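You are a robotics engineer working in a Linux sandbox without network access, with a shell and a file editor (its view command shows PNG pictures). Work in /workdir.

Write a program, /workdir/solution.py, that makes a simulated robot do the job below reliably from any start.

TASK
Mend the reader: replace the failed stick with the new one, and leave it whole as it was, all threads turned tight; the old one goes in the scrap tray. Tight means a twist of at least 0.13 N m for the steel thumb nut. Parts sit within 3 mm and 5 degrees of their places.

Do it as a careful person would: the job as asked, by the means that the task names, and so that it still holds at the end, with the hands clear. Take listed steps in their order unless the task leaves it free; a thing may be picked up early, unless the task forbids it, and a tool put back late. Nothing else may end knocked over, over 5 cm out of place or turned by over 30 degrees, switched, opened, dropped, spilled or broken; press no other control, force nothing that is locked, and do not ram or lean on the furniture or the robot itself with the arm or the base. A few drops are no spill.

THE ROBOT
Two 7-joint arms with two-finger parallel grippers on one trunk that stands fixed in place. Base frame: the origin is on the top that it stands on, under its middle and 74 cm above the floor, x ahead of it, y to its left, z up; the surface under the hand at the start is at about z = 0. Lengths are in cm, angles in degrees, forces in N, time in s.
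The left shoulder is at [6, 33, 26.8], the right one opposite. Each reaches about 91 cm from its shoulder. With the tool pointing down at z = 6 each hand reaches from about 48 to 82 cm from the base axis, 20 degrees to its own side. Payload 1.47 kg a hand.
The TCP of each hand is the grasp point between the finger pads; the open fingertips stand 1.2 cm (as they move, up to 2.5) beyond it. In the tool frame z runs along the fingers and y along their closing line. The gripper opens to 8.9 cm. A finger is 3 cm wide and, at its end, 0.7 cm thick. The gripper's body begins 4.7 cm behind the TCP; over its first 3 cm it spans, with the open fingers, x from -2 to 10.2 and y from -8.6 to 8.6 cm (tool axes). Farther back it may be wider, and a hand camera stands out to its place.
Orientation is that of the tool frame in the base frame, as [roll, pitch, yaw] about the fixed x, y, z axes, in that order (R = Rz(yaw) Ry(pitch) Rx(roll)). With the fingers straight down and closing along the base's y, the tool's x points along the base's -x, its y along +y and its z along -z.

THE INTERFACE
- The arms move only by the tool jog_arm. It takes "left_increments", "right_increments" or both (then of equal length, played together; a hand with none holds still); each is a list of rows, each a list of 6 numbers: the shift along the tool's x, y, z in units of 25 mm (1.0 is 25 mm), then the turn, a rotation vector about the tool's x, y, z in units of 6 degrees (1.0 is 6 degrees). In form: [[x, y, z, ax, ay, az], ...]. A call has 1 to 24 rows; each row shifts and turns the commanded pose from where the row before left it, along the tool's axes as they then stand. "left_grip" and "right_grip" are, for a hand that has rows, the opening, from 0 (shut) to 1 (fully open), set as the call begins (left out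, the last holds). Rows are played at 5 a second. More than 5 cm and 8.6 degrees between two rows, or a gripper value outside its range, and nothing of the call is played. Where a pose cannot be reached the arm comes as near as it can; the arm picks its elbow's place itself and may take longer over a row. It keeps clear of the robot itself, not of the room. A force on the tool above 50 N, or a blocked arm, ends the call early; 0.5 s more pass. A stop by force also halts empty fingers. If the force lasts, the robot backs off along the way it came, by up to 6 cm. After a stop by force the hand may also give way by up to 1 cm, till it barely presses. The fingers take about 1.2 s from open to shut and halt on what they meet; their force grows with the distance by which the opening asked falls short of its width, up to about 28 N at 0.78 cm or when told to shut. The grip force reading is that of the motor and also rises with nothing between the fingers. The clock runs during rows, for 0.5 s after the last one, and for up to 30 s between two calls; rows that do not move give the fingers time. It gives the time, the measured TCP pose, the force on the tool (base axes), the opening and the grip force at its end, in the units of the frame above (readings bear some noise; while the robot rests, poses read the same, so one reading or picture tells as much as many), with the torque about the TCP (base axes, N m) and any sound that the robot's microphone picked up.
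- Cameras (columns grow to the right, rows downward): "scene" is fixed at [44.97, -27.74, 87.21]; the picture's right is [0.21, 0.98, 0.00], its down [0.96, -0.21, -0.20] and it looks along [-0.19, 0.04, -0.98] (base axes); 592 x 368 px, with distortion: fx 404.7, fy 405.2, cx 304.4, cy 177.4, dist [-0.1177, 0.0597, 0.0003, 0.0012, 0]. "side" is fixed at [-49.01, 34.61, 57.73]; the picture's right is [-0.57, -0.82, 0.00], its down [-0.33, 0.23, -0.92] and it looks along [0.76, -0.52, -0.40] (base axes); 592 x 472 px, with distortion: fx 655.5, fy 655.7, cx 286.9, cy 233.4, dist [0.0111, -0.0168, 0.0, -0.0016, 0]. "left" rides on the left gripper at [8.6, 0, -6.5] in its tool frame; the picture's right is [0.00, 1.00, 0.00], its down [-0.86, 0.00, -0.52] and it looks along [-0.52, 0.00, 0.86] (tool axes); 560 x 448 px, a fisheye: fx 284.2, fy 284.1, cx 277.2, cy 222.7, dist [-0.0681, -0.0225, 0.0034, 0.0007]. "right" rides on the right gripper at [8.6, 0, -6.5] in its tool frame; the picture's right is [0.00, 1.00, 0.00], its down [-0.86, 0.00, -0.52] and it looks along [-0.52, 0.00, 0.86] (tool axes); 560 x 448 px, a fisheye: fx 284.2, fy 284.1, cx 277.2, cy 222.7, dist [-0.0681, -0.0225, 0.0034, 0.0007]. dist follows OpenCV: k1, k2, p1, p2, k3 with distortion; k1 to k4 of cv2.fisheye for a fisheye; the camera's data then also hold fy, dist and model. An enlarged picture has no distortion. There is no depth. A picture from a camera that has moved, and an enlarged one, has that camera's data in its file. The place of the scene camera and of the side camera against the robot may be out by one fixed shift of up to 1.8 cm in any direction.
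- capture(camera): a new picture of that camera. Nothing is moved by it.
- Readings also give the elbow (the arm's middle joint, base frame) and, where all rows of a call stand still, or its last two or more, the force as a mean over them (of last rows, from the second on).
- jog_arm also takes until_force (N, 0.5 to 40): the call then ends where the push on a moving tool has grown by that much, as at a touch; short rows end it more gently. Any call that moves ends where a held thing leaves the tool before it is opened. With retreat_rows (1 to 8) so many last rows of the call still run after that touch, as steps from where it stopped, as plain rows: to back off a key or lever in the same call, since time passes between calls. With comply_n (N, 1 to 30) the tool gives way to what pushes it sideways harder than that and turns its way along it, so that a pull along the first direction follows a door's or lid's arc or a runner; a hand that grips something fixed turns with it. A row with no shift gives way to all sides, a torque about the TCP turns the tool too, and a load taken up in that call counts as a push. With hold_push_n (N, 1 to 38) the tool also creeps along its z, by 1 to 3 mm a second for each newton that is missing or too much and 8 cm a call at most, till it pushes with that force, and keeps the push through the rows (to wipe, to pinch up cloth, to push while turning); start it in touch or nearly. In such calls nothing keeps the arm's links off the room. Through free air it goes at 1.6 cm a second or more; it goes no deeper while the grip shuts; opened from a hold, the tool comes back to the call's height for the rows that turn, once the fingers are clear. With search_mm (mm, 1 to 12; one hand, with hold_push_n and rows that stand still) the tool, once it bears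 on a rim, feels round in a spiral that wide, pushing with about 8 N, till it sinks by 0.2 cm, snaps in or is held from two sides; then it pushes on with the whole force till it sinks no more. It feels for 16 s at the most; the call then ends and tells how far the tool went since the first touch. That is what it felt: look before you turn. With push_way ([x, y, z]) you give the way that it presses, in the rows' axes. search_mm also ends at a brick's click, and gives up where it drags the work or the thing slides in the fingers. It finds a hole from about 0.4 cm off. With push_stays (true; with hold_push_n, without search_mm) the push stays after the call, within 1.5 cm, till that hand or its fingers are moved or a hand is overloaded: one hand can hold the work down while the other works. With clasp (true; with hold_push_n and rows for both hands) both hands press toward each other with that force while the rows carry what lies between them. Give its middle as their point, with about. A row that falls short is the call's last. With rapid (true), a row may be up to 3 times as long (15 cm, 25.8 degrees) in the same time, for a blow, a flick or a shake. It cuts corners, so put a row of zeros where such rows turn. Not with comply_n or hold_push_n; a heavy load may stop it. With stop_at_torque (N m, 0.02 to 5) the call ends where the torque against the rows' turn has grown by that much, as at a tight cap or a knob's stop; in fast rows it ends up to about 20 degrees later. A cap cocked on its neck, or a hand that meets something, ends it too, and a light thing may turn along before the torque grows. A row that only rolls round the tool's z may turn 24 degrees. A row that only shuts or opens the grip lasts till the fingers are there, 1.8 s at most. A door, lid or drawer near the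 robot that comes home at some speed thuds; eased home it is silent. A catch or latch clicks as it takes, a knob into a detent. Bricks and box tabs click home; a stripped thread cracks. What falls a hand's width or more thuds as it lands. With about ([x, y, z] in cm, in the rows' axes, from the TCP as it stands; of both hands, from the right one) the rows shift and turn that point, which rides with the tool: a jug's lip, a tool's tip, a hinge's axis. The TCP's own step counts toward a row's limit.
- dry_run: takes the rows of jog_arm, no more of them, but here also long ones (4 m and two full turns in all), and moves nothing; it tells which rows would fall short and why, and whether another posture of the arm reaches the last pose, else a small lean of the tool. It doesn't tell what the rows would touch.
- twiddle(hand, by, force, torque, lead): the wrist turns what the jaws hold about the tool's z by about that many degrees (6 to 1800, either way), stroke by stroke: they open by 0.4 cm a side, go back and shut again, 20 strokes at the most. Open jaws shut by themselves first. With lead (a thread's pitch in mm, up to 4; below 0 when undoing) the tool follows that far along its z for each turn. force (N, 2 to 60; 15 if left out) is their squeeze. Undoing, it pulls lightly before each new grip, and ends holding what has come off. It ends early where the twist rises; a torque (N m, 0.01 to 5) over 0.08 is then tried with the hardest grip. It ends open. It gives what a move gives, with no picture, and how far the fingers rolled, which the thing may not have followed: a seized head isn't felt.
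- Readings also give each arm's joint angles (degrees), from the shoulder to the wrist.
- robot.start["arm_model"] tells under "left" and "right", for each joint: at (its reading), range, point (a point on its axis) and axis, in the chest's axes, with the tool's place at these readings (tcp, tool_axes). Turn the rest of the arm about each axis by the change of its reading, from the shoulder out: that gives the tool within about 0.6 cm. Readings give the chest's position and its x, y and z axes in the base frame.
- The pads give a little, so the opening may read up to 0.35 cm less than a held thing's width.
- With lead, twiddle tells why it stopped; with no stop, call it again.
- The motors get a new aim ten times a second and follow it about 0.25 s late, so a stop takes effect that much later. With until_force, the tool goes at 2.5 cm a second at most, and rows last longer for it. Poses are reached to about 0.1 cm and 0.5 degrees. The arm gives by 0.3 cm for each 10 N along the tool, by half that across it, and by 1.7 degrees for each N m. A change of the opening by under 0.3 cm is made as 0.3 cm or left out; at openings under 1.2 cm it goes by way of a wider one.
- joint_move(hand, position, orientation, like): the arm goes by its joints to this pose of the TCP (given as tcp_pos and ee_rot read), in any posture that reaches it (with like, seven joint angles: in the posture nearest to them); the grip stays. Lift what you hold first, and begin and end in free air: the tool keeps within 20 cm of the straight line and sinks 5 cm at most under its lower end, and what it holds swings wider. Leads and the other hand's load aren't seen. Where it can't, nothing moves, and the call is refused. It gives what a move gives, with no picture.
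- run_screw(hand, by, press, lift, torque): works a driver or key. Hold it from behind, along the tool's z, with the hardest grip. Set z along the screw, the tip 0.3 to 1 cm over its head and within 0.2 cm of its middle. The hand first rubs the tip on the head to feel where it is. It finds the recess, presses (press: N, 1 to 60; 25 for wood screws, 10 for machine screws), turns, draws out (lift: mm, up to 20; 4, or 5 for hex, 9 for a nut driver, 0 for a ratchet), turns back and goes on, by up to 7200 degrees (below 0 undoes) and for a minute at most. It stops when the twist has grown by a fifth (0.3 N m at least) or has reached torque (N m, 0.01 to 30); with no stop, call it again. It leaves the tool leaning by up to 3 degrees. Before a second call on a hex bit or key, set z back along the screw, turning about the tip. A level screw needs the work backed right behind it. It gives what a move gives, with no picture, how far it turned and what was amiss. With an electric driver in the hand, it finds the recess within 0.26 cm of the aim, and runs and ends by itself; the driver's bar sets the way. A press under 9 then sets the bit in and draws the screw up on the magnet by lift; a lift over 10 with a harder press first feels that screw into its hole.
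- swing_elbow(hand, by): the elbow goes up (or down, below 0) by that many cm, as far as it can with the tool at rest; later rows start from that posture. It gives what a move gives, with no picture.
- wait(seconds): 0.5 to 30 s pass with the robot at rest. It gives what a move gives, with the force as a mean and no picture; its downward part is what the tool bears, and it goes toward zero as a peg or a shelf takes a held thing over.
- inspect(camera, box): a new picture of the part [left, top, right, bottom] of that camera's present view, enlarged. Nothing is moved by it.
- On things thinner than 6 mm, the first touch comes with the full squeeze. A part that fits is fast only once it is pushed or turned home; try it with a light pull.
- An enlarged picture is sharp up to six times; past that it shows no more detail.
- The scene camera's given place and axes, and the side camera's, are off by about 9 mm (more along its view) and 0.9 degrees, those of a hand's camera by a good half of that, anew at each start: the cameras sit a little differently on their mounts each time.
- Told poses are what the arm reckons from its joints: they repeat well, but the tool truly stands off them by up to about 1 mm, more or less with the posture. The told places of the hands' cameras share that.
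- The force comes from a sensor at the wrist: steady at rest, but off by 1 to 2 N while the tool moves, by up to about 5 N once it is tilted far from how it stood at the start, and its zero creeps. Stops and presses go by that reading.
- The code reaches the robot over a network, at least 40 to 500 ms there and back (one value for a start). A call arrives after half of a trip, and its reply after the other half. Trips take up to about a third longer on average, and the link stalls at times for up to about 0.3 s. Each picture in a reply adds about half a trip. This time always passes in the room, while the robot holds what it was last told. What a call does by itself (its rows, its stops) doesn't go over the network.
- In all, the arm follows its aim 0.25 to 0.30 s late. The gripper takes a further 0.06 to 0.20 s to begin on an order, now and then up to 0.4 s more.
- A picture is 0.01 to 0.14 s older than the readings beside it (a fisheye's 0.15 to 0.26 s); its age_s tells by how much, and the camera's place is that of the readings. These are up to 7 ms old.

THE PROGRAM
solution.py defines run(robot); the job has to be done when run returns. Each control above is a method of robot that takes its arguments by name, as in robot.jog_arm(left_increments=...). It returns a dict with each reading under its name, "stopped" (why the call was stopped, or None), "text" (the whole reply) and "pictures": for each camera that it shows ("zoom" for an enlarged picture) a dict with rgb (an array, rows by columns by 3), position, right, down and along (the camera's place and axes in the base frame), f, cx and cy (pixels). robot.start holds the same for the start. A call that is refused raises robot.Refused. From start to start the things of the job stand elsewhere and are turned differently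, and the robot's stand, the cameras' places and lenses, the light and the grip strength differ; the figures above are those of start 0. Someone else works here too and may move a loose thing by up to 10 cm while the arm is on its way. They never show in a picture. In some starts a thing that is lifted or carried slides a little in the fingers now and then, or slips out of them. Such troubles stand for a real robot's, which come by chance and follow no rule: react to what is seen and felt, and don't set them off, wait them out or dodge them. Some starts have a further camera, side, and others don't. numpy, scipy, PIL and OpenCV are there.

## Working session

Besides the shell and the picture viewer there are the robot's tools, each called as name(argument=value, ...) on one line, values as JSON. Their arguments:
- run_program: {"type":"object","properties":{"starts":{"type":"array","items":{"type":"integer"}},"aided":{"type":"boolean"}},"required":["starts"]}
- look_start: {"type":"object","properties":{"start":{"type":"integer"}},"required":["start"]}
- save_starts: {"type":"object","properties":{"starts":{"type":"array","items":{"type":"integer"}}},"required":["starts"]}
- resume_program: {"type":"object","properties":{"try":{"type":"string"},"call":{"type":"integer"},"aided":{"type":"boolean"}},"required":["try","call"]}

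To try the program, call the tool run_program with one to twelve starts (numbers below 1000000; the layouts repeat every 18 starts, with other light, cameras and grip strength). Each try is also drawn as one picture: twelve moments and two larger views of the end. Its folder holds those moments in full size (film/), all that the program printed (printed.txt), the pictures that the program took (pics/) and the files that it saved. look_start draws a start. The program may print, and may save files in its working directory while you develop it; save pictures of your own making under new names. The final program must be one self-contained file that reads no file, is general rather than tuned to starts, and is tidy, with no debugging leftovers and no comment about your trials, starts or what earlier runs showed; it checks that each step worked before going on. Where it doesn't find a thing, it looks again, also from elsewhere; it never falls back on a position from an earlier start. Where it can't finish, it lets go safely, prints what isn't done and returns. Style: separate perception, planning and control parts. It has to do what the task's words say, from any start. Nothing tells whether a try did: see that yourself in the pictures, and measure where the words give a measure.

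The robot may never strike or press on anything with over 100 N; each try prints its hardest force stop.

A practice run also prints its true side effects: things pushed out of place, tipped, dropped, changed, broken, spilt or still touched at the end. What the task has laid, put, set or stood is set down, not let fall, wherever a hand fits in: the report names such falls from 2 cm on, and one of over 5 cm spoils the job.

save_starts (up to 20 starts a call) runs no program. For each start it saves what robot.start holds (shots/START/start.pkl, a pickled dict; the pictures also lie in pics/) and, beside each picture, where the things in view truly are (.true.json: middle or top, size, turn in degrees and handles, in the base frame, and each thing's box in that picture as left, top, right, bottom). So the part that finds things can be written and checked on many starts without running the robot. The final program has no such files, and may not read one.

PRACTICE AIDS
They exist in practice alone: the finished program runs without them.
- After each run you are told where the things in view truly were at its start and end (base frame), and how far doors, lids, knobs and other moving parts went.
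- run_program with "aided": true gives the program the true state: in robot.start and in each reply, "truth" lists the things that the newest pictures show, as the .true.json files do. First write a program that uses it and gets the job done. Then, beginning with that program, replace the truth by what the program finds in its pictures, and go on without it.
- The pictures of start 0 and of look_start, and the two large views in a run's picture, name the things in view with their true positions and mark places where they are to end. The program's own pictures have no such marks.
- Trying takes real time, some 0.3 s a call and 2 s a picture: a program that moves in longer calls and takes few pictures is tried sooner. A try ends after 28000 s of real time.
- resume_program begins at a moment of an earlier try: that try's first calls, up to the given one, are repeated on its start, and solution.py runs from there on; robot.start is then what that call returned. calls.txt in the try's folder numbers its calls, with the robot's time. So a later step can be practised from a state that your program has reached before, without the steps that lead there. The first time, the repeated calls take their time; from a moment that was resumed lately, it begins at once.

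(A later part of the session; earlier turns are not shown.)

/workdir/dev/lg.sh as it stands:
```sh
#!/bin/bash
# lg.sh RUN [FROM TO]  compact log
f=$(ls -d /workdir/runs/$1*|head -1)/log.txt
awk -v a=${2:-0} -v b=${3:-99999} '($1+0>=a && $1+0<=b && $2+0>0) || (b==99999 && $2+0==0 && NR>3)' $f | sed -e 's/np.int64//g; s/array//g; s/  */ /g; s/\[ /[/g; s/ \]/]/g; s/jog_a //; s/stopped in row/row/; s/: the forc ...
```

```bash
cd /workdir && cat dev/ev.sh; dev/ev.sh 049_start123 669 1020 | cut -c1-230
```

```text
#!/bin/bash
# ev.sh RUN [FROM TO] events only
/workdir/dev/lg.sh "$@" | grep -v -E '^ ?[0-9]+ [0-9.]+ ([lr] [0-9]+ \[|wait|ROUTE|APPROACH|CHOOSE_VISIT|COME_DOWN True|CLOSE_ON True|LOCATE True|CONFIRM True|MOVE_PART True|JOIN_IN True|TRAVEL True)' 
 669 1481.3 PRESS_PLUG True cpu 1.0
 669 1481.3 ===== 13 put the heat sink on
 671 1489.3 joint r 1 [0 0 0 0 0 0] -> [-35.57, -56.92, 34.06] [-179.9, 0.1, -149.8] F [-0.4, -0.2, 0.2] T [0.04, -0.05, -0.03] w 0.0 q [-138 0 -12 98 0 82 0] 
 675 1504.5 joint l 1 [0 0 0 0 0 0] -> [14.43, -14.23, 33.99] [-179.7, -0.1, 77.1] F [-0.7, -1.4, -0.5] T [0.18, -0.11, 0.01] w 5.99 q [76 0 3 98 0 82 157] 
 677 1508.3 RATE heat sink left 0.99 [14.47 -14.53 0] yaw 77.1 moved [-0.01 0.01 0 0 0 0.03] ERR [-0.03 -0.13 -0.05] yaw 0.1 tilt 0
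 683 1525.5 joint l 1 [0 0 0 0 0 0] -> [19.21, -13.08, 33.94] [180.0, -0.1, 47.4] F [-0.9, -1.3, -1.6] T [0.15, -0.15, 0.01] w 4.35 q [74 0 0 98 0 81 122] 
 686 1532.3 RATE reader left 0.84 [25.39 -35.05 -0.02] yaw -133.1 moved [0.05 -0.02 -0.02 -0.09 0.03 -0.49] ERR [-0.01 -0.05 -0.07] yaw -0.1 tilt 0
 687 1532.3 REFIT heat sink on left True rating 0.93 moved [-0.23 -0.01 -0.5 0 20.81 -0.18] ERR [0 -0.05 0.05] yaw -0.4 tilt 21
 688 1535.2 FAIL in thread_on the left arm falls short
 688 1535.2 FAIL in slide_on the left arm falls short
 688 1535.2 FAIL in move_part the left arm falls short
 688 1535.2 PRINT Trouble: the left arm falls short; trying another way.
 691 1538.4 REFUSED joint_move it found no way there; nothing moved
 692 1541.1 joint l 1 [0 0 0 0 0 0] -> [17.5, -13.5, 33.99] [-179.7, -0.1, 47.2] F [-1.0, -1.4, -1.1] T [0.18, -0.17, 0.01] w 4.4 q [77 0 -1 98 0 82 123] 
 693 1547.8 joint l 1 [0 0 0 0 0 0] -> [12.83, -12.47, 33.98] [-179.9, 0.0, 92.1] F [-0.8, -1.3, -0.3] T [0.18, -0.12, 0.0] w 3.4 q [1 40 108 100 -38 94 -156] HEARD thud STOP stopped (left hand): the held thing left the tool; the 
 695 1550.9 FAIL in travel the heat sink slipped out of the fingers
 695 1550.9 FAIL in move_part the heat sink slipped out of the fingers
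 695 1550.9 PRINT Trouble: the heat sink slipped out of the fingers; looking for it.
 698 1561.0 SEARCH_FALLEN heat sink [12.85 -12.69] 4 [([13.1, -12.8, 0.9], 0)]
 699 1561.0 FALLEN heat sink 1 0.90 [13.11 -12.9 -0.1] yaw 95.2 lean 0.8 ERR [0 -0.1 -0.15] yaw 0.2 tilt 0
 699 1561.0 FALLEN heat sink 1 0.90 [13.11 -12.9 -0.1] yaw 95.2 lean 0.8 ERR [0 -0.1 -0.15] yaw 0.2 tilt 0
 704 1578.7 FALLEN heat sink 2 0.90 [13.09 -12.88 -0.08] yaw 95.1 lean 0.6 ERR [-0.02 -0.08 -0.13] yaw 0.1 tilt 0
 704 1578.7 FALLEN heat sink 2 0.90 [13.09 -12.88 -0.08] yaw 95.1 lean 0.6 ERR [-0.02 -0.08 -0.13] yaw 0.1 tilt 0
 704 1578.7 FIND_FALLEN heat sink cpu 14.7
 707 1589.2 RATE heat sink left 0.98 [13.11 -12.85 0] yaw 95.1 moved [0.03 -0.02 0 0 0 -0.02] ERR [0.01 -0.05 -0.05] yaw 0.1 tilt 0
 714 1607.0 REFIT heat sink on left True rating 0.97 moved [0.04 0 0 0 -0.05 -0.07] ERR [-0.02 0.01 0.05] yaw -0.3 tilt 0
 718 1614.1 SET_DOWN False
 719 1615.6 MOVE_PART False cpu 3.6
 721 1621.3 REFIT heat sink on left True rating 0.95 moved [0.01 0 -0.06 0.01 0.53 -0.01] ERR [-0.05 -0.13 -0.06] yaw -0.3 tilt 0
 725 1629.4 SET_DOWN True
 728 1632.5 REFIT heat sink on None True rating 0.98 moved [-0.04 0.01 -0.02 -0.01 0.06 -0.13] ERR [0.01 -0.02 -0.07] yaw -0.2 tilt 0
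 731 1636.9 RATE heat sink left 0.97 [11.43 -13.02 0] yaw -118.2 moved [0 0.02 0 0 0 -0.02] ERR [0.03 -0.02 -0.05] yaw -0.2 tilt 0
 737 1656.8 joint l 1 [0 0 0 0 0 0] -> [18.23, -13.24, 34.03] [179.7, 0.0, -108.8] F [-0.9, -1.1, -0.3] T [0.13, -0.14, 0.0] w 3.4 q [48 0 28 98 0 82 -34] HEARD thud STOP stopped (left hand): the held thing left the tool; the comm
 739 1659.9 FAIL in travel the heat sink slipped out of the fingers
 739 1659.9 FAIL in move_part the heat sink slipped out of the fingers
 739 1659.9 PRINT Trouble: the heat sink slipped out of the fingers; looking for it.
 741 1663.2 SEARCH_FALLEN heat sink [18.19 -13.27] 4 [([18.1, -11.5, 0.9], 0)]
 742 1663.2 FALLEN heat sink 1 0.97 [18.18 -11.5 -0.11] yaw 88.6 lean 0.2 ERR [0.08 0 -0.16] yaw -0.4 tilt 0
 742 1663.2 FALLEN heat sink 1 0.97 [18.18 -11.5 -0.1] yaw 88.6 lean 0.3 ERR [0.08 0 -0.15] yaw -0.4 tilt 0
 743 1663.2 FALLEN heat sink 1 0.41 [18.3 -6.14 0.78] yaw 88.8 lean 4.9 ERR [0.14 5.41 0.73] yaw -0.2 tilt 0
 743 1663.2 FALLEN heat sink 1 0.42 [18.37 -5.76 0.31] yaw 89.0 lean 5.2 ERR [0.19 5.74 0.26] yaw -0.0 tilt 0
 744 1663.2 FALLEN heat sink 1 0.43 [18.36 -6.16 0.06] yaw 88.7 lean 3.2 ERR [0.29 5.37 0] yaw -0.3 tilt 0
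 745 1663.2 FALLEN heat sink 1 0.99 [18.19 -11.5 -0.12] yaw 88.6 lean 0.7 ERR [0.08 0 -0.17] yaw -0.4 tilt 0
 745 1663.2 FALLEN heat sink 1 0.99 [18.19 -11.5 -0.11] yaw 88.6 lean 0.6 ERR [0.09 0 -0.16] yaw -0.4 tilt 0
 747 1680.2 FALLEN heat sink 2 0.89 [18.17 -11.5 -0.04] yaw 88.7 lean 0.6 ERR [0.06 0 -0.09] yaw -0.3 tilt 0
 747 1680.2 FALLEN heat sink 2 0.89 [18.17 -11.5 -0.04] yaw 88.7 lean 0.6 ERR [0.06 0 -0.09] yaw -0.3 tilt 0
 747 1680.2 FIND_FALLEN heat sink cpu 13.4
 747 1680.2 FAIL in choose_visit no hand reaches there
 747 1680.2 FAIL in move_part no hand reaches there
 747 1680.2 PRINT Trouble: no hand reaches there; trying another way.
 750 1693.4 FALLEN heat sink 3 0.89 [18.16 -11.49 -0.06] yaw 88.7 lean 0.4 ERR [0.06 0.01 -0.11] yaw -0.3 tilt 0
 759 1716.6 SEARCH_FALLEN heat sink [11.16 -11.49] 4 [([12.0, -11.4, 0.9], 0)]
 760 1716.6 FALLEN heat sink 1 0.88 [12.06 -11.48 -0.07] yaw 97.2 lean 0.2 ERR [0.05 -0.09 -0.12] yaw 0.2 tilt 0
 760 1716.6 FALLEN heat sink 1 0.88 [12.06 -11.48 -0.07] yaw 97.2 lean 0.2 ERR [0.05 -0.08 -0.12] yaw 0.2 tilt 0
 761 1716.6 FALLEN heat sink 1 0.42 [18.8 -9.91 9.24] yaw 82.0 lean 63.3 ERR [6.8 2.25 8.72] yaw -15.0 tilt 0
 765 1733.8 FALLEN heat sink 2 0.84 [12.04 -11.5 -0.08] yaw 97.1 lean 0.6 ERR [0.04 -0.1 -0.13] yaw 0.1 tilt 0
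 765 1733.8 FALLEN heat sink 2 0.84 [12.03 -11.5 -0.09] yaw 97.1 lean 0.6 ERR [0.04 -0.1 -0.14] yaw 0.1 tilt 0
 765 1733.8 FIND_FALLEN heat sink cpu 13.9
 765 1733.8 DRAG ('heat sink',) cpu 20.0
 769 1749.4 RATE heat sink left 0.99 [12.03 -11.48 0] yaw 97.2 moved [0.02 0 0 0 0 0.03] ERR [0.03 -0.08 -0.05] yaw 0.2 tilt 0
 775 1767.0 joint l 1 [0 0 0 0 0 0] -> [19.48, -13.01, 33.98] [-179.9, 0.3, -132.9] F [-1.4, -1.6, -1.5] T [0.23, -0.21, 0.0] w 4.4 q [58 0 16 98 0 82 -59] 
 779 1779.8 joint l 1 [0 0 0 0 0 0] -> [19.43, -13.02, 33.96] [179.9, 0.1, -133.2] F [-1.3, -1.5, -1.1] T [0.21, -0.2, 0.0] w 4.4 q [56 0 18 98 0 82 -59] 
 783 1792.6 joint l 1 [0 0 0 0 0 0] -> [19.51, -13.08, 34.03] [179.8, 0.1, -133.0] F [-1.1, -1.4, -1.2] T [0.18, -0.19, 0.0] w 4.4 q [54 0 20 98 0 82 -59] 
 785 1798.3 TRAVEL BLOCKED cpu 1.6
 788 1807.2 joint l 1 [0 0 0 0 0 0] -> [19.5, -13.06, 34.0] [179.7, -0.1, -133.2] F [-1.3, -1.4, -1.2] T [0.19, -0.21, -0.01] w 4.4 q [52 0 21 98 0 82 -60] 
 792 1820.0 joint l 1 [0 0 0 0 0 0] -> [19.48, -13.08, 33.98] [179.9, 0.2, -132.8] F [-1.2, -1.5, -1.1] T [0.2, -0.19, 0.01] w 4.35 q [51 0 23 98 0 82 -59] 
 794 1825.6 TRAVEL BLOCKED cpu 1.2
 797 1834.7 joint l 1 [0 0 0 0 0 0] -> [19.5, -13.01, 33.96] [180.0, 0.2, -133.1] F [-1.3, -1.6, -1.2] T [0.21, -0.21, 0.0] w 4.35 q [50 0 24 98 0 82 -59] 
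 801 1847.5 joint l 1 [0 0 0 0 0 0] -> [19.48, -13.04, 33.95] [-180.0, 0.0, -133.1] F [-1.3, -1.7, -1.4] T [0.23, -0.21, 0.01] w 4.35 q [48 0 25 98 0 81 -59] 
 803 1853.2 TRAVEL BLOCKED cpu 1.2
 803 1853.2 FAIL in move_part the left hand doesn't reach there
 803 1853.2 PRINT Trouble: the left hand doesn't reach there; trying another way.
 806 1864.5 REFIT heat sink on left True rating 0.95 moved [-0.06 0 -0.04 0 3.25 -0.03] ERR [-0.03 -0.01 0.19] yaw 0.4 tilt 6
 810 1871.8 SET_DOWN False
 811 1873.2 MOVE_PART False
 814 1881.3 REFIT heat sink on left True rating 0.91 moved [0 0 -0.28 0 -0.73 0] ERR [-0.04 -0.07 0.29] yaw 0.3 tilt 2
 818 1889.2 SET_DOWN True
 821 1892.5 REFIT heat sink on None True rating 0.99 moved [0.08 -0.01 -0.01 0 -0.01 0.28] ERR [0.03 0 -0.06] yaw 0.2 tilt 0
 825 1905.1 RATE heat sink left 0.89 [14.35 1.92 0] yaw -132.7 moved [-0.03 0.01 0 0 0 0.12] ERR [0.05 0.02 -0.05] yaw 0.3 tilt 0
 831 1924.9 joint l 1 [0 0 0 0 0 0] -> [19.43, -13.1, 34.04] [179.9, -0.1, 46.7] F [-1.2, -1.7, -0.8] T [0.24, -0.19, 0.0] w 4.35 q [75 0 -1 98 0 82 120] 
 834 1932.0 RATE reader left 0.82 [25.4 -35.04 0] yaw -133.0 moved [-0.01 0 0 -0.09 0.08 0.12] ERR [0 -0.05 -0.05] yaw 0.0 tilt 0
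 835 1932.0 REFIT heat sink on left True rating 0.93 moved [-0.23 0.02 0.08 0 16.38 0.15] ERR [-0.03 -0.05 0] yaw 0.3 tilt 16
 839 1941.4 THREAD_ON True
 840 1944.7 SLIDE_ON True
 843 1948.0 RATE reader left 0.75 [25.43 -34.97 -0.03] yaw -133.0 moved [-0.08 -0.02 -0.03 0.24 0.02 -0.04] ERR [0.03 0.03 -0.08] yaw -0.0 tilt 0
 844 1948.0 REFIT heat sink on reader True rating 0.98 moved [0.01 0.03 -0.01 0 -0.14 -0.2] ERR [-0.09 -0.04 -0.09] yaw -0.2 tilt 0
 844 1948.0 ===== 14 put the hood on
 847 1956.8 RATE hood left 0.99 [41.41 -32.56 0] yaw 107.0 moved [-0.03 0.02 0 0 0 0.03] ERR [0.01 -0.06 0] yaw -0.0 tilt 0
 854 1977.4 joint l 1 [0 0 0 0 0 0] -> [19.59, -13.08, 34.03] [-179.9, -0.2, -133.0] F [-1.3, -1.6, -0.5] T [0.23, -0.2, 0.01] w 4.81 q [40 0 34 98 0 81 -59] 
 858 1990.9 joint l 1 [0 0 0 0 0 0] -> [19.63, -13.06, 34.05] [179.9, -0.2, -133.1] F [-1.6, -1.7, -0.3] T [0.24, -0.25, 0.0] w 4.81 q [40 0 34 98 0 82 -60] 
 862 2004.4 joint l 1 [0 0 0 0 0 0] -> [19.63, -13.12, 34.08] [179.8, -0.2, -133.2] F [-1.4, -1.5, -0.1] T [0.2, -0.22, 0.0] w 4.81 q [39 1 34 98 0 82 -60] 
 864 2010.6 TRAVEL BLOCKED cpu 1.5
 867 2020.0 joint l 1 [0 0 0 0 0 0] -> [19.61, -13.03, 34.03] [-179.8, 0.0, -133.1] F [-1.5, -1.4, -0.3] T [0.19, -0.25, 0.0] w 4.81 q [39 0 35 98 0 81 -60] 
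 871 2033.6 joint l 1 [0 0 0 0 0 0] -> [19.61, -13.06, 34.05] [-179.8, 0.1, -133.0] F [-1.5, -1.6, -0.2] T [0.23, -0.24, 0.0] w 4.81 q [38 0 35 98 0 81 -59] 
 873 2039.7 TRAVEL BLOCKED cpu 1.1
 876 2049.1 joint l 1 [0 0 0 0 0 0] -> [19.56, -13.06, 34.06] [179.8, 0.2, -133.0] F [-1.5, -1.7, -0.3] T [0.24, -0.23, 0.0] w 4.81 q [38 1 36 98 0 82 -59] 
 880 2063.5 joint l 1 [0 0 0 0 0 0] -> [19.6, -13.05, 34.03] [-180.0, 0.4, -132.8] F [-1.6, -1.7, 0.0] T [0.23, -0.24, 0.0] w 4.81 q [38 1 36 98 -1 82 -59] 
 882 2069.7 TRAVEL BLOCKED cpu 1.2
 882 2069.7 FAIL in move_part the left hand doesn't reach there
 882 2069.7 PRINT Trouble: the left hand doesn't reach there; trying another way.
 885 2078.8 REFIT hood on left True rating 0.98 moved [0.25 -0.01 -1.17 0.02 -12.01 0.05] ERR [-0.03 0.01 0] yaw -0.1 tilt 12
 889 2086.9 SET_DOWN True
 892 2090.2 REFIT hood on None True rating 1.00 moved [0.03 -0.06 -0.02 -0.03 -0.02 -0.13] ERR [0 0 -0.02] yaw -0.1 tilt 0
 896 2103.0 RATE hood left 0.99 [14.45 1.98 0] yaw 46.8 moved [-0.05 0.02 0 0 0 -0.11] ERR [-0.05 -0.02 0] yaw -0.2 tilt 0
 902 2120.8 joint l 1 [0 0 0 0 0 0] -> [19.19, -13.18, 33.99] [-179.9, -0.1, 47.0] F [-1.8, -1.6, -0.1] T [0.22, -0.27, 0.0] w 4.81 q [66 0 8 98 0 82 121] 
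 905 2127.6 RATE reader left 0.78 [25.33 -34.87 0] yaw -134.0 moved [0 -0.14 0 0 0.02 -1.05] ERR [-0.07 0.13 -0.05] yaw -1.0 tilt 0
 906 2127.6 REFIT hood on left True rating 0.90 moved [-0.15 0 0 0.07 4.62 0.11] ERR [-0.03 -0.07 -0.07] yaw 0.3 tilt 5
 920 2159.4 THREAD_ON True
 922 2163.3 SLIDE_ON False
 923 2164.8 MOVE_PART False cpu 2.0
 925 2168.1 RATE reader left 0.78 [25.31 -34.84 0.01] yaw -134.2 moved [-0.01 -0.04 0.01 -0.01 0.02 -0.11] ERR [-0.09 0.16 -0.04] yaw -1.2 tilt 0
 926 2168.1 REFIT hood on left True rating 0.88 moved [-0.1 -0.01 0.1 0.05 3.95 -0.03] ERR [0.03 -0.06 -0.04] yaw 0.3 tilt 4
 927 2171.3 FAIL in thread_on the left arm falls short
 927 2171.3 FAIL in slide_on the left arm falls short
 927 2171.3 FAIL in move_part the left arm falls short
 927 2171.3 PRINT Trouble: the left arm falls short; trying another way.
 930 2179.8 joint l 1 [0 0 0 0 0 0] -> [14.08, 1.95, 34.06] [179.8, 0.0, 45.5] F [-1.5, -1.9, 0.5] T [0.27, -0.26, 0.0] w 4.81 q [80 -31 -4 127 -2 84 123] 
 932 2185.4 REFIT hood on left True rating 0.91 moved [0 0 0 0 0.09 -0.03] ERR [-0.04 -0.01 -0.06] yaw -0.2 tilt 1
 935 2192.6 SET_DOWN True
 938 2195.9 REFIT hood on None True rating 1.00 moved [0.03 -0.06 -0.01 0 -0.07 -0.2] ERR [-0.02 -0.06 -0.01] yaw -0.4 tilt 0
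 941 2200.7 RATE hood left 1.00 [14.38 2.12 0] yaw 45.6 moved [-0.02 -0.01 0 0 0 -0.07] ERR [-0.02 -0.08 0] yaw -0.4 tilt 0
 948 2219.3 RATE reader left 0.80 [25.31 -34.85 0.01] yaw -134.1 moved [0.01 0.01 0.01 -0.01 0.03 0.1] ERR [-0.09 0.14 -0.04] yaw -1.1 tilt 0
 949 2219.3 REFIT hood on left True rating 0.89 moved [-0.29 -0.01 0.15 0.04 10.87 0.01] ERR [-0.03 -0.03 -0.04] yaw 0.1 tilt 12
 950 2222.8 FAIL in thread_on the left arm falls short
 950 2222.8 FAIL in slide_on the left arm falls short
 950 2222.8 FAIL in move_part the left arm falls short
 950 2222.8 PRINT Trouble: the left arm falls short; trying another way.
 953 2229.2 joint l 1 [0 0 0 0 0 0] -> [14.12, 1.9, 34.01] [-179.9, -0.1, 46.2] F [-1.4, -1.8, -0.3] T [0.25, -0.21, 0.0] w 4.81 q [79 -30 -3 127 -2 84 123] 
 955 2234.8 REFIT hood on left True rating 0.92 moved [-0.02 0 0.02 0.01 0.61 0.02] ERR [-0.07 -0.04 -0.09] yaw -0.2 tilt 1
 959 2243.5 SET_DOWN True
 962 2246.6 REFIT hood on None True rating 1.00 moved [0.06 -0.08 -0.01 0.01 -0.05 -0.15] ERR [0.01 -0.07 -0.01] yaw -0.2 tilt 0
 966 2259.1 RATE hood left 0.98 [14.43 2.15 0] yaw 45.8 moved [0.02 0 0 0 0 0] ERR [0.03 -0.05 0] yaw -0.2 tilt 0
 972 2276.8 joint l 1 [0 0 0 0 0 0] -> [19.12, -13.08, 34.02] [179.9, 0.0, -133.9] F [-1.4, -1.6, 0.2] T [0.23, -0.22, 0.0] w 4.81 q [76 0 -2 98 0 82 -60] 
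 976 2287.5 joint l 1 [0 0 0 0 0 0] -> [19.12, -13.11, 33.98] [179.9, 0.0, -133.9] F [-1.4, -1.4, 0.0] T [0.18, -0.23, 0.01] w 4.81 q [69 0 5 98 0 82 -60] 
 980 2299.0 joint l 1 [0 0 0 0 0 0] -> [19.15, -13.15, 33.97] [-179.9, -0.1, -134.1] F [-1.2, -1.2, 0.1] T [0.16, -0.19, 0.01] w 4.81 q [66 0 8 98 0 81 -60] 
 982 2304.0 TRAVEL BLOCKED cpu 1.4
 985 2311.6 joint l 1 [0 0 0 0 0 0] -> [19.16, -13.13, 33.93] [-179.9, 0.0, -134.0] F [-1.1, -1.4, 0.0] T [0.2, -0.18, 0.0] w 4.81 q [70 0 5 99 0 81 -60] 
 989 2322.4 joint l 1 [0 0 0 0 0 0] -> [19.1, -13.16, 33.97] [179.8, 0.1, -134.0] F [-1.2, -1.5, -0.1] T [0.22, -0.19, 0.0] w 4.81 q [70 0 4 98 0 82 -60] 
 991 2327.3 TRAVEL BLOCKED cpu 1.2
 991 2327.3 FAIL in move_part the left hand doesn't reach there
 991 2327.3 PRINT Trouble: the left hand doesn't reach there; trying another way.
 994 2335.1 REFIT hood on left True rating 0.94 moved [0.01 0 -0.53 0 -0.02 -0.02] ERR [0.04 0.01 -0.06] yaw -0.0 tilt 0
 997 2341.9 SET_DOWN True
1000 2345.2 REFIT hood on None True rating 0.98 moved [-0.01 0 -0.01 -0.01 0.26 0.04] ERR [0.01 -0.06 -0.01] yaw -0.0 tilt 0
1004 2357.5 RATE hood left 0.99 [14.31 2.09 0] yaw 46.0 moved [-0.03 -0.03 0 0 0 0.06] ERR [0.01 -0.11 0] yaw 0.0 tilt 0
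1011 2375.8 RATE reader left 0.93 [25.35 -35.01 -0.05] yaw -133.3 moved [0.09 0.13 -0.05 0.01 0.02 0.81] ERR [-0.05 -0.01 -0.1] yaw -0.3 tilt 0
1012 2375.8 REFIT hood on left True rating 0.93 moved [-0.3 0 0.03 0.06 9.58 0.1] ERR [0.02 -0.08 -0.04] yaw -0.1 tilt 10
1015 2383.8 THREAD_ON True
1016 2386.2 SLIDE_ON True
1019 2389.5 RATE reader left 0.91 [25.36 -35.07 0] yaw -133.1 moved [0.03 0.05 0 0.37 0.14 0.14] ERR [-0.05 -0.06 -0.05] yaw -0.1 tilt 0
1020 2389.5 REFIT hood on reader True rating 0.99 moved [-0.01 0.01 0.01 0.08 0 -0.12] ERR [0.03 -0.07 0.01] yaw -0.2 tilt 0
1020 2389.5 ===== 15 put the first nut on
```

```bash
cd /workdir && cat src/33_planner.py src/40_arm.py
```

```text
def sweeps(shoulder, starts, goals, count):
    """Paths from starts to goals that arc about the shoulder: (2, n, count, 4, 4).

    The first set spins the tool the shorter way against the arm, the second the other way.
    """
    def polar(poses):
        x, y = (poses[:, :2, 3] - shoulder[:2]).T
        return np.c_[np.hypot(x, y), np.degrees(np.arctan2(y, x)), poses[:, 2, 3]]

    def heading(poses):
        return np.degrees(np.arctan2(poses[:, 1, 0], poses[:, 0, 0]))

    def about_z(angles):
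        return Rotation.from_rotvec(np.outer(np.radians(angles), [0, 0, 1]))

    first, change = polar(starts), polar(goals) - polar(starts)
    short = wrap(heading(goals) - heading(starts) - change[:, 1])
    begin, end = Rotation.from_matrix(starts[:, :3, :3]), Rotation.from_matrix(goals[:, :3, :3])
    lean = ((about_z(change[:, 1] + short) * begin).inv() * end).as_rotvec()
    paths = np.tile(np.eye(4), (2, len(starts), count, 1, 1))
    for k, share in enumerate(np.linspace(0, 1, count)):
        radius, bearing, z = (first + share * change).T
        paths[:, :, k, :3, 3] = np.c_[shoulder[0] + radius * np.cos(np.radians(bearing)),
                                      shoulder[1] + radius * np.sin(np.radians(bearing)), z]
        for way, spin in enumerate((short, short - np.where(short > 0, 360, -360))):
            rotation = about_z(share * (change[:, 1] + spin)) * begin * Rotation.from_rotvec(share * lean)
            paths[way, :, k, :3, :3] = rotation.as_matrix()
    return paths


def lifted(poses, height):
    """The poses, raised to this height where they are lower."""
    poses = np.array(poses)
    poses[..., 2, 3] = np.maximum(poses[..., 2, 3], height)
    return poses


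def hand_gap(first, first_opening, second, second_opening):
    """The least distance between two hands, near enough."""
    def one_way(pose, opening, other, other_opening):
        points = carry(inverse(other) @ pose, hand_points(opening))
        return min(Solid.box(*box).distance(points).min() for box in hand_boxes(other_opening))

    return min(one_way(first, first_opening, second, second_opening),
               one_way(second, second_opening, first, first_opening))


class Planner:
    """Chooses hands, postures and paths.  A cost under 2 is easy, one over 10 is not to be tried."""

    JUMP, IMPOSSIBLE = 3.0, 25.0    # the costs of a move by joints, and beyond which nothing is tried
    SAFE_HEIGHT = 34.0              # over everything on the table
    STRAY_HEIGHT = 2.4              # of a loose thing that may have been moved unseen
    SHYNESS = 2.0                   # the robot keeps an arm so far from the other one

    def __init__(self, arms, world, floor):
        self.arms, self.world, self.floor = arms, world, floor
        self.random = np.random.default_rng(0)
        self.ground = self.wide_ground = None
        self.refresh()
        self.resting = {hand: arms[hand].chain.body(self.postures(hand, [self.rest_pose(hand)], MAST)[0][0])
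                        for hand in HANDS}

    def refresh(self):
        terrain = self.floor.terrain(self.world)
        self.ground, self.wide_ground = self.floor.grid.grown(terrain, 0.8), self.floor.grid.grown(terrain, 4)

    def rest_pose(self, hand):
        """Behind the shoulder, and so far out that the elbow leans away from the table."""
        chain = self.arms[hand].chain
        return shift(*chain.shoulder[:2], self.SAFE_HEIGHT) @ turn(z=-150 * chain.side) @ shift(52) @ pointing_down(0)

    def obstacles(self, hand, other_at_rest=True):
        other = self.arms[other_hand(hand)]
        body = self.resting[other.name] if other_at_rest else other.chain.body(other.joints)
        return np.vstack([MAST, body[:-len(HAND)] + [0, 0, 0, self.SHYNESS], body[-len(HAND):]])

    def load_spheres(self, hand, tools):
        """Spheres along what the hand carries, for each tool pose."""
        middles = [carry(self.world.offset(name), (share * SHAPES[name].radius, 0, 1))
                   for name in self.world.riders(hand) for share in (-0.8, -0.4, 0.4, 0.8)]
        middles = np.einsum("nij,pj->npi", tools[:, :3, :3], np.reshape(middles, (-1, 3))) + tools[:, None, :3, 3]
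        return np.insert(middles, 3, 2.2, 2)

    def cost(self, hand, joints, obstacles, swing=0.0):
        """How awkward each posture is; swing is the roll that the wrist must have to spare."""
        chain, grid = self.arms[hand].chain, self.floor.grid
        tools, points, axes = chain.forward(joints)
        room = np.minimum(joints - chain.low, chain.high - joints)
        room[:, 6] -= swing
        rates = chain.jacobian(tools, points, axes)
        agility = np.sqrt(np.abs(np.linalg.eigvalsh(rates @ rates.transpose(0, 2, 1))[:, 0]))
        spheres = chain.spheres(tools, points, axes)
        trunk, moving = np.split(spheres, [len(COLUMN + UPPER_ARM)], 1)
        limb = moving[:, :-len(HAND)]
        body = np.einsum("nij,pj->npi", tools[:, :3, :3], HAND_BODY) + tools[:, None, :3, 3]
        over_ground = np.minimum((limb[..., 2] - limb[..., 3] - grid.read(self.wide_ground, limb)).min(1),
                                 (body[..., 2] - grid.read(self.ground, body)).min(1))
        dead_ends = sum(ramp(np.linalg.norm((tools - pose)[:, :3] * [5, 0, 10, 1], axis=(1, 2)), 5, 0)
                        for pose in self.arms[hand].dead_ends)
        spheres = np.concatenate([spheres, self.load_spheres(hand, tools)], 1)
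        gap = np.minimum(gaps(spheres[:, len(COLUMN):], obstacles),
                         gaps(spheres[:, len(COLUMN + UPPER_ARM + FOREARM):], trunk) - 1)
        return (2 * tightness(room, 20, 3).sum(1) + 10 * tightness(room, 4, 0).sum(1) + 10 * dead_ends
                + 2 * tightness(agility, 0.25, 0.08) + 2 * tightness(joints[:, 3], 72, 45)
                + 4 * tightness(gap, 4, 0) + 20 * ramp(gap, -0.5, -2.5)
                + 3 * tightness(over_ground, 2, -1)
                + 0.4 * (joints[:, 2] / 90) ** 2 + 6 * ramp(np.abs(joints[:, 2]), 90, 130)
                + 5 * ramp(np.abs(joints[:, 4]), 70, 120) + 4 * ramp(joints[:, 5], 18, -6))   # the wrist would flip

    def postures(self, hand, goals, obstacles, swing=0.0, count=20):
        """The best posture for each goal, and its cost."""
        chain, goals = self.arms[hand].chain, np.array(goals)
        seeds = chain.seeds(goals, count, self.random).reshape(-1, 7)
        joints, misses = chain.solve(seeds, np.repeat(goals, count, 0), 14, free=True)
        costs = (self.cost(hand, joints, obstacles, swing) + 100 * ramp(misses, 0.2, 1)).reshape(-1, count)
        best = costs.argmin(1)
        return joints.reshape(-1, count, 7)[np.arange(len(goals)), best], costs.min(1)

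    def ease_of(self, tools):
        """The cost of each tool pose for the hand that reaches it better."""
        self.refresh()
        return np.min([self.postures(hand, tools, self.obstacles(hand))[1] for hand in HANDS], 0)

    def follow(self, hand, joints, paths, obstacles, swing=0.0):
        """The cost of following each path (n, count, 4, 4) from each posture, and the postures at the end."""
        chain, worst = self.arms[hand].chain, np.zeros(len(joints))
        begin = self.cost(hand, joints, obstacles)
        for k in range(paths.shape[1]):
            joints, misses = chain.solve(joints, paths[:, k], 3)
            on_the_way = 0.6 * (self.cost(hand, joints, obstacles) - begin) + 100 * ramp(misses, 0.5, 1.5)
            worst = np.maximum(worst, on_the_way)
        return np.maximum(worst, self.cost(hand, joints, obstacles, swing)), joints

    def onward(self, hand, joints, starts, goals, swing=0.0):
        """The cost of going on from each start, in that posture, to its goal, over the low things."""
        paths = sweeps(self.arms[hand].chain.shoulder, lifted(starts, 10), lifted(goals, 10), 10)
        paths = np.concatenate([paths, np.broadcast_to(goals[:, None], (2, len(goals), 1, 4, 4))], 2)
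        costs, _ = self.follow(hand, np.tile(joints, (2, 1)), np.concatenate(paths), self.obstacles(hand), swing)
        return costs.reshape(2, -1).min(0)

    def choose_visit(self, tools, hands=HANDS, swing=0.0, goals=None, goal_swing=0.0, extra=0.0):
        """The hand and the index of the best of these tool poses.

        goals: for each tool pose, the tool poses one of which has to be reached next, with their costs.
        """
        self.refresh()
        tools, choices = np.array(tools), []
        for hand in hands:
            arm = self.arms[hand]
            joints, costs = self.postures(hand, tools, self.obstacles(hand), swing)
            costs = costs + extra + 0.6 * ramp(np.abs(joints - arm.joints).max(1), 30, 180)
            costs += 0.8 * (arm.at_rest and not self.arms[other_hand(hand)].at_rest)
            for rank, index in enumerate(np.argsort(costs)[:18]):
                if rank >= 6 and min(choices)[0] < self.IMPOSSIBLE:
                    break
                later = 0.0
                if goals is not None and costs[index] < self.IMPOSSIBLE:
                    later = self.goal_costs(hand, joints[index], tools[index], *goals(index), goal_swing).min()
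                choices.append((costs[index] + later, hand, index))
        cost, hand, index = min(choices)
        if cost > self.IMPOSSIBLE:
            raise Unreachable("no hand reaches there")
        return hand, index

    def goal_costs(self, hand, joints, start, goals, extra, swing):
        count = len(goals)
        costs = self.onward(hand, np.tile(joints, (count, 1)), np.tile(start, (count, 1, 1)), goals, swing)
        if costs.min() > 2 * self.JUMP:
            costs = np.minimum(costs, self.postures(hand, goals, self.obstacles(hand), swing)[1] + 2 * self.JUMP)
        return costs + extra

    def choose_goal(self, hand, goals, extra=0.0, swing=0.0):
        """The index of the tool pose that this hand goes on to best."""
        self.refresh()
        arm = self.arms[hand]
        costs = self.goal_costs(hand, arm.joints, arm.pose, np.array(goals), extra, swing)
        if costs.min() > self.IMPOSSIBLE:
            raise Unreachable(f"the {hand} hand doesn't reach there")
        return costs.argmin()

    def choose_pair(self, holds, works):
        """The holding hand and the indices of the best pair among two lists of (pose, opening, cost)."""
        self.refresh()
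        postures = {}
        for hand in HANDS:
            chain, fixed = self.arms[hand].chain, self.obstacles(hand)[:len(MAST) + len(COLUMN) + 1]
            for role, options in (("hold", holds), ("work", works)):
                joints, costs = self.postures(hand, [option[0] for option in options], fixed)
                postures[hand, role] = chain.spheres(*chain.forward(joints)), costs + [o[2] for o in options]
        ranked = []
        for hand in HANDS:
            (first, first_costs), (second, second_costs) = postures[hand, "hold"], postures[other_hand(hand), "work"]
            limb = -len(HAND)
            room = np.minimum(gaps(first[:, None, :limb], second[None]), gaps(first[:, None], second[None, :, :limb]))
            costs = first_costs[:, None] + second_costs[None] + 4 * tightness(room - self.SHYNESS, 3, -1)
            ranked += [(cost, hand, *pair) for pair, cost in np.ndenumerate(costs)]
        best = (self.IMPOSSIBLE,)
        for cost, hand, hold, work in sorted(ranked):
            if cost >= best[0]:
                break
            gap = hand_gap(*holds[hold][:2], *works[work][:2])
            best = min(best, (cost + 6 * tightness(gap, 1.8, 0.7), hand, hold, work))
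        if len(best) == 1:
            raise Failure("the hands can't work there together")
        return best[1:]

    def calibration_poses(self, hand, reader):
        """Five tool poses over the reader, spread in roll and place, that the hand reaches with ease."""
        self.refresh()
        outward = place_of(reader)[:2] - self.arms[hand].chain.shoulder[:2]
        reach = np.linalg.norm(outward)
        middle = place_of(reader)[:2] + outward / reach * np.clip(np.clip(reach, 34, 60) - reach, -8, 8)
        pattern = [shift(y=y) @ pointing_down(roll) for roll, y in ((-60, 0), (-10, 6), (0, 0), (10, -6), (60, 0))]
        bearing = np.degrees(np.arctan2(outward[1], outward[0]))
        sets = np.array([[flat(*middle, 14, bearing + azimuth) @ pose for pose in pattern] for azimuth in (0, -45, 45)])
        costs = self.postures(hand, np.concatenate(sets), self.obstacles(hand))[1].reshape(len(sets), -1)
        return sets[(costs.max(1) + [0, 0.5, 0.5]).argmin()]

    def clear_height(self, hand, path):
        """The tool height at which the hand and its load pass over all things along the path."""
        points = [hand_points(self.arms[hand].opening)]
        for name in self.world.riders(hand):
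            points.append(carry(self.world.offset(name), np.vstack([SHAPES[name].points, SHAPES[name].corners()])))
        points = np.einsum("nij,pj->npi", path[:, :3, :3], np.vstack(points))
        ground = np.maximum(self.floor.grid.read(self.ground, points + path[:, None, :3, 3]), self.STRAY_HEIGHT)
        return (ground - points[..., 2]).max() + 1.0

    def cleared(self, hand, pose):
        """A tool pose, raised as far as the things under it need."""
        return lifted(pose, self.clear_height(hand, pose[None]))

    def station(self, hand, pose):
        """An upright tool pose high over this one, at an easy distance from the shoulder."""
        shoulder = self.arms[hand].chain.shoulder[:2]
        outward = pose[:2, 3] - shoulder
        place = shoulder + unit(outward) * np.clip(np.linalg.norm(outward), 30, 48)
        return shift(*place, self.SAFE_HEIGHT) @ pointing_down(yaw_of(pose))

    def approach(self, hand, goal, swing=0.0):
        """The station over a goal, the posture there that leads to the goal's best, and the cost of that."""
        obstacles, station = self.obstacles(hand, other_at_rest=False), self.station(hand, goal)
        posture, cost = self.postures(hand, [goal], obstacles, swing, count=60)
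        way_up = sweeps(self.arms[hand].chain.shoulder, goal[None], station[None], 16)[0]
        return station, self.follow(hand, posture, way_up, obstacles)[1][0], cost[0]

    def route(self, hand, goal, then, swing=0.0):
        """The best path to the goal after which the pose `then` can follow, and its cost."""
        self.refresh()
        arm, shoulder = self.arms[hand], self.arms[hand].chain.shoulder
        arcs = []
        for way, direct in enumerate(sweeps(shoulder, arm.pose[None], goal[None], 50)[:, 0]):
            least = self.clear_height(hand, direct)
            arcs += [sweeps(shoulder, lifted([arm.pose], height), lifted([goal], height), 37)[way, 0]
                     for height in (least, least + 10, self.SAFE_HEIGHT + 8)]
        paths = np.array([[*arc[::2], (arc[-1] + goal) / 2, goal, then] for arc in arcs])
        costs, _ = self.follow(hand, np.tile(arm.joints, (len(paths), 1)), paths,
                               self.obstacles(hand, other_at_rest=False), swing)
        costs += np.tile([0, 0.7, 1.4], 2) + np.repeat([0, 0.5], 3)
        arc = arcs[costs.argmin()]
        length, angle = np.sum([apart(*pair) for pair in zip(arc, arc[1:])], 0)
        rows = max(length / 3.2, angle / 7)
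        arc = arc[::next((skip for skip in (36, 18, 12, 9, 6, 4, 3, 2) if 36 / skip >= rows), 1)]
        return [arc[0], *arc, arc[-1], goal], costs.min() + 8 * ramp(length, 60, 100)


# ======================================================================================
# Control
# ======================================================================================

STILL, UP = np.zeros(6), np.array([0.0, 0.0, 1.0])


class Arm:
    """One arm with its gripper and camera.

    pose is where the tool is read to be.  aim is where it was told to be, which is what rows start from;
    the two differ by the arm's give while it is strained by a push or pull.
    """

    ROW_UNITS, FULL_OPENING = np.array([2.5, 2.5, 2.5, 6, 6, 6]), 8.9
    GIVE = 0.045    # cm for each N

    def __init__(self, robot, name, world, arms):
        self.robot, self.name, self.world, self.arms = robot, name, world, arms
        self.chain = Chain(robot.start["arm_model"][name], robot.start["chest position"])
        self.camera = Camera(robot, name, doubt=3.0)
        self.at_rest = self.strained = self.bumped = False
        self.asked_opening = self.FULL_OPENING
        self.dead_ends = []     # tool poses that it failed to get to
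        self.read(robot.start)
        self.aim, self.free_force = self.pose, self.force
        self.mount = inverse(self.pose) @ self.camera.first.pose

    def read(self, reply):
        self.pose = shift(*reply[f"{self.name}_tcp_pos"])
        self.pose[:3, :3] = Rotation.from_euler("xyz", reply[f"{self.name}_ee_rot"], degrees=True).as_matrix()
        self.joints = np.array(reply[f"{self.name}_joint angles"])
        self.force, self.torque = np.array(reply[f"{self.name}_force"]), np.array(reply[f"{self.name}_wrist_torque"])
        self.opening = reply[f"{self.name}_grip_width"]
        self.heard = reply.get("heard")
        self.world.put(self.name, self.pose)

    @property
    def load(self):
        """The name of the part in the fingers, if any."""
        return next(iter(self.world.riders(self.name)), None)

    def call(self, control, **arguments):
        try:
            reply = getattr(self.robot, control)(**arguments)
        except self.robot.Refused as refusal:
            raise Failure(f"the robot refused a move ({refusal})") from refusal
        for arm in self.arms.values():
            arm.read(reply)
            if reply["stopped"] and arm.strained:       # a stop gives both arms a new aim
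                arm.aim = shift(*-self.GIVE * arm.push) @ arm.pose
        return reply["stopped"]

    def jog(self, steps, opening=None, **options):
        """Plays steps along the tool's axes; gives the reason if they were cut short."""
        options[f"{self.name}_increments"] = (np.array(steps) / self.ROW_UNITS).tolist()
        if opening is not None:
            self.asked_opening = opening
            options[f"{self.name}_grip"] = float(np.clip(opening / self.FULL_OPENING, 0, 1))
        stopped = self.call("jog_arm", **options)
        self.track(functools.reduce(nudge, steps, self.aim), stopped)
        return stopped

    def track(self, aim, stopped):
        """Notes the aim after a move.  The tool stands a little off it by chance, so readings count in part."""
        if self.strained:
            self.aim = self.aim if stopped else aim
        elif not stopped and self.is_at(aim, 0.16, 0.8):
            self.aim = nudge(aim, 0.3 * between(aim, self.pose))
        else:
            self.aim = self.pose
        self.feel_load(stopped)

    def feel_load(self, stopped):
        """Raises Dropped if the fingers have closed where the load was."""
        name = self.load
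        if name and stopped:
            self.call("wait", seconds=0.6)
        if name and abs(self.opening - GRASPS[name].width) > 0.4:
            self.world.put(name, levelled(self.world.pose(name)))
            self.strained = False
            self.grip(GRASPS[name].opening)
            raise Dropped(f"the {name} slipped out of the fingers")

    def grip(self, opening):
        self.jog([STILL], opening)

    def glide(self, poses, pace=3.5, opening=None, **options):
        """Goes straight through the poses at so many cm a row; a pose given twice is a short halt."""
        steps, here = [], self.aim
        for pose in poses:
            distance, angle = apart(here, pose)
            count = int(max(distance / pace, angle / 7.5)) + 1
            way, rotation = (place_of(pose) - place_of(here)) / count, between(here, pose)[3:] / count
            for _ in range(count):
                steps.append(np.r_[way @ here[:3, :3], rotation])
                here = nudge(here, steps[-1])
        steps.append(STILL)
        for first in range(0, len(steps), 24):
            stopped = self.jog(steps[first:first + 24], opening, **options)
            if stopped:
                return stopped
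        return None

    def is_at(self, pose, distance=0.6, angle=2.5):
        return bool(np.all(np.less(apart(self.pose, pose), (distance, angle))))

    def move(self, *poses, pace=3.5):
        """Goes through free air."""
        stopped = self.glide(poses, pace)
        if stopped:
            raise Failure(f"the {self.name} arm was stopped ({stopped})")
        if not self.is_at(poses[-1], 1.5, 5):
            self.dead_ends.append(poses[-1])
            raise Unreachable(f"the {self.name} arm falls short")

    def settle(self, pose):
        """Goes to a nearby pose and makes up for the small errors of the move."""
        for _ in range(3):
            if np.any(np.greater(apart(self.aim, pose), (0.035, 0.25))):
                self.move(pose, pace=1.5)

    def feel(self, pose, force, pace):
        """Goes toward a pose until it touches something; tells whether it did."""
        touched = self.glide([pose], pace, until_force=force) is not None
        if not touched and not self.is_at(pose, 0.25 + self.GIVE * force):
            self.dead_ends.append(pose)
        return touched

    def rise(self, height, pace=1.5):
        self.move(raised(self.aim, height), pace=pace)

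    def jump(self, pose, posture):
        """Goes by the joints, which can change the arm's posture; tells whether the robot found a way."""
        angles = Rotation.from_matrix(pose[:3, :3]).as_euler("xyz", degrees=True)
        try:
            stopped = self.call("joint_move", hand=self.name, position=place_of(pose).tolist(),
                                orientation=angles.tolist(), like=np.asarray(posture).tolist())
        except Failure:
            return False
        self.track(pose, stopped)
        return not stopped

    def step_along(self, way, length):
        return np.r_[length * way @ self.pose[:3, :3], 0, 0, 0]

    @property
    def push(self):
        """The force on the tool, less what was read when it was last known to be free."""
        return self.force - self.free_force

    def zero_force(self):
        self.free_force = self.force

    def urge(self, way, limit, travel):
        """Pushes or pulls bit by bit and gives way sideways; true once it clicks or has come so far with ease."""
        start, bearing, self.strained = place_of(self.pose), self.push, True
        for _ in range(30):
            sideways = np.cross(way, np.cross(self.push - bearing, way))
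            stopped = self.jog([self.step_along(way + sideways / 6, 0.07)] * 2 + [STILL])
            resistance = -self.push @ way
            if self.heard:
                return True
            if stopped or resistance > limit or (place_of(self.pose) - start) @ way > travel:
                return not stopped and resistance < 4
        return False

    def bear(self, force):
        """Leans on what it touches; true once the tool bears this force, or at a click."""
        start, self.strained = place_of(self.pose), True
        for _ in range(16):
            surplus = self.push - force
            if np.linalg.norm(surplus) < 2.5 or self.heard:
                return True
            step = self.step_along(unit(surplus), min(0.013 * np.linalg.norm(surplus), 0.14))
            if self.jog([step, step, STILL]) or np.linalg.norm(place_of(self.pose) - start) > 0.8:
                break
        return False

    def ease(self):
        """Takes the strain off the tool without moving it."""
        self.glide([self.pose], 0.3)
        self.strained = False

    def wiggle(self):
        """Circles on what it touches, pressing lightly, so that a part finds its hole."""
        pressed, self.strained = raised(self.aim, -0.2), True
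        rings = np.vstack([polygon(0, 0, radius, 8) for radius in (0.15, 0.26)])
        self.glide([pressed] + [shift(x, y) @ pressed for x, y in rings] + [pressed])
        self.ease()


class Mover:
    """Brings the hands from place to place."""

    def __init__(self, robot):
        self.world, self.floor = World(), Floor()
        self.arms = {}
        self.arms.update({hand: Arm(robot, hand, self.world, self.arms) for hand in HANDS})
        self.planner = Planner(self.arms, self.world, self.floor)

    def travel(self, arm, goal, then=None, swing=0.0):
        """Goes over all things to the goal, in a posture from which `then` can follow; true if it got there."""
        then = goal if then is None else then
        arm.at_rest = False
        for attempt in range(3):
            path, cost = self.planner.route(arm.name, goal, then, swing)
            station, posture, least = self.planner.approach(arm.name, then, swing)
            if attempt or cost > least + self.planner.JUMP * (2 if arm.load else 1):
                self.regroup(arm, station, posture)
                path, _ = self.planner.route(arm.name, goal, then, swing)
            if self.follow(arm, path):
                return True
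            if arm.bumped:
                break
        arm.dead_ends.append(then)
        return False

    @staticmethod
    def follow(arm, path):
        arm.bumped = not arm.is_at(path[-1], 0.15, 0.6) and bool(arm.glide(path, 2.2 if arm.load else 3.5))
        if arm.bumped:
            arm.dead_ends.append(arm.pose)
        return not arm.bumped and arm.is_at(path[-1])

    def regroup(self, arm, station, posture):
        """Goes up, and by the joints to a posture high over the table."""
        above = self.planner.station(arm.name, arm.pose)
        self.follow(arm, self.planner.route(arm.name, above, above)[0])
        if not arm.jump(station, posture):
            arm.jump(*self.planner.approach(arm.name, above)[:2])
            if not arm.jump(station, posture):
                self.follow(arm, self.planner.route(arm.name, station, station)[0])
                arm.jump(station, posture)

    def rest(self, arm):
        if not arm.at_rest and not self.travel(arm, self.planner.rest_pose(arm.name)):
            raise Failure(f"the {arm.name} arm finds no way back")
        arm.at_rest = True

    def clear_view(self):
        for arm in self.arms.values():
            self.rest(arm)

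    def use(self, hand):
        """Gets the other arm out of the way."""
        self.rest(self.arms[other_hand(hand)])
        return self.arms[hand]

    def hover_over(self, place, height, azimuths=range(0, 360, 45)):
        """Brings an empty hand over a place, its camera toward one of the azimuths; gives its arm."""
        tools = [shift(*place[:2], height) @ pointing_down(azimuth) for azimuth in azimuths]
        for _ in range(3):
            hand, index = self.planner.choose_visit(tools, [hand for hand in HANDS if not self.arms[hand].load])
            if self.travel(self.use(hand), self.planner.cleared(hand, tools[index])):
                return self.arms[hand]
        raise Unreachable("no hand finds a way there")
```

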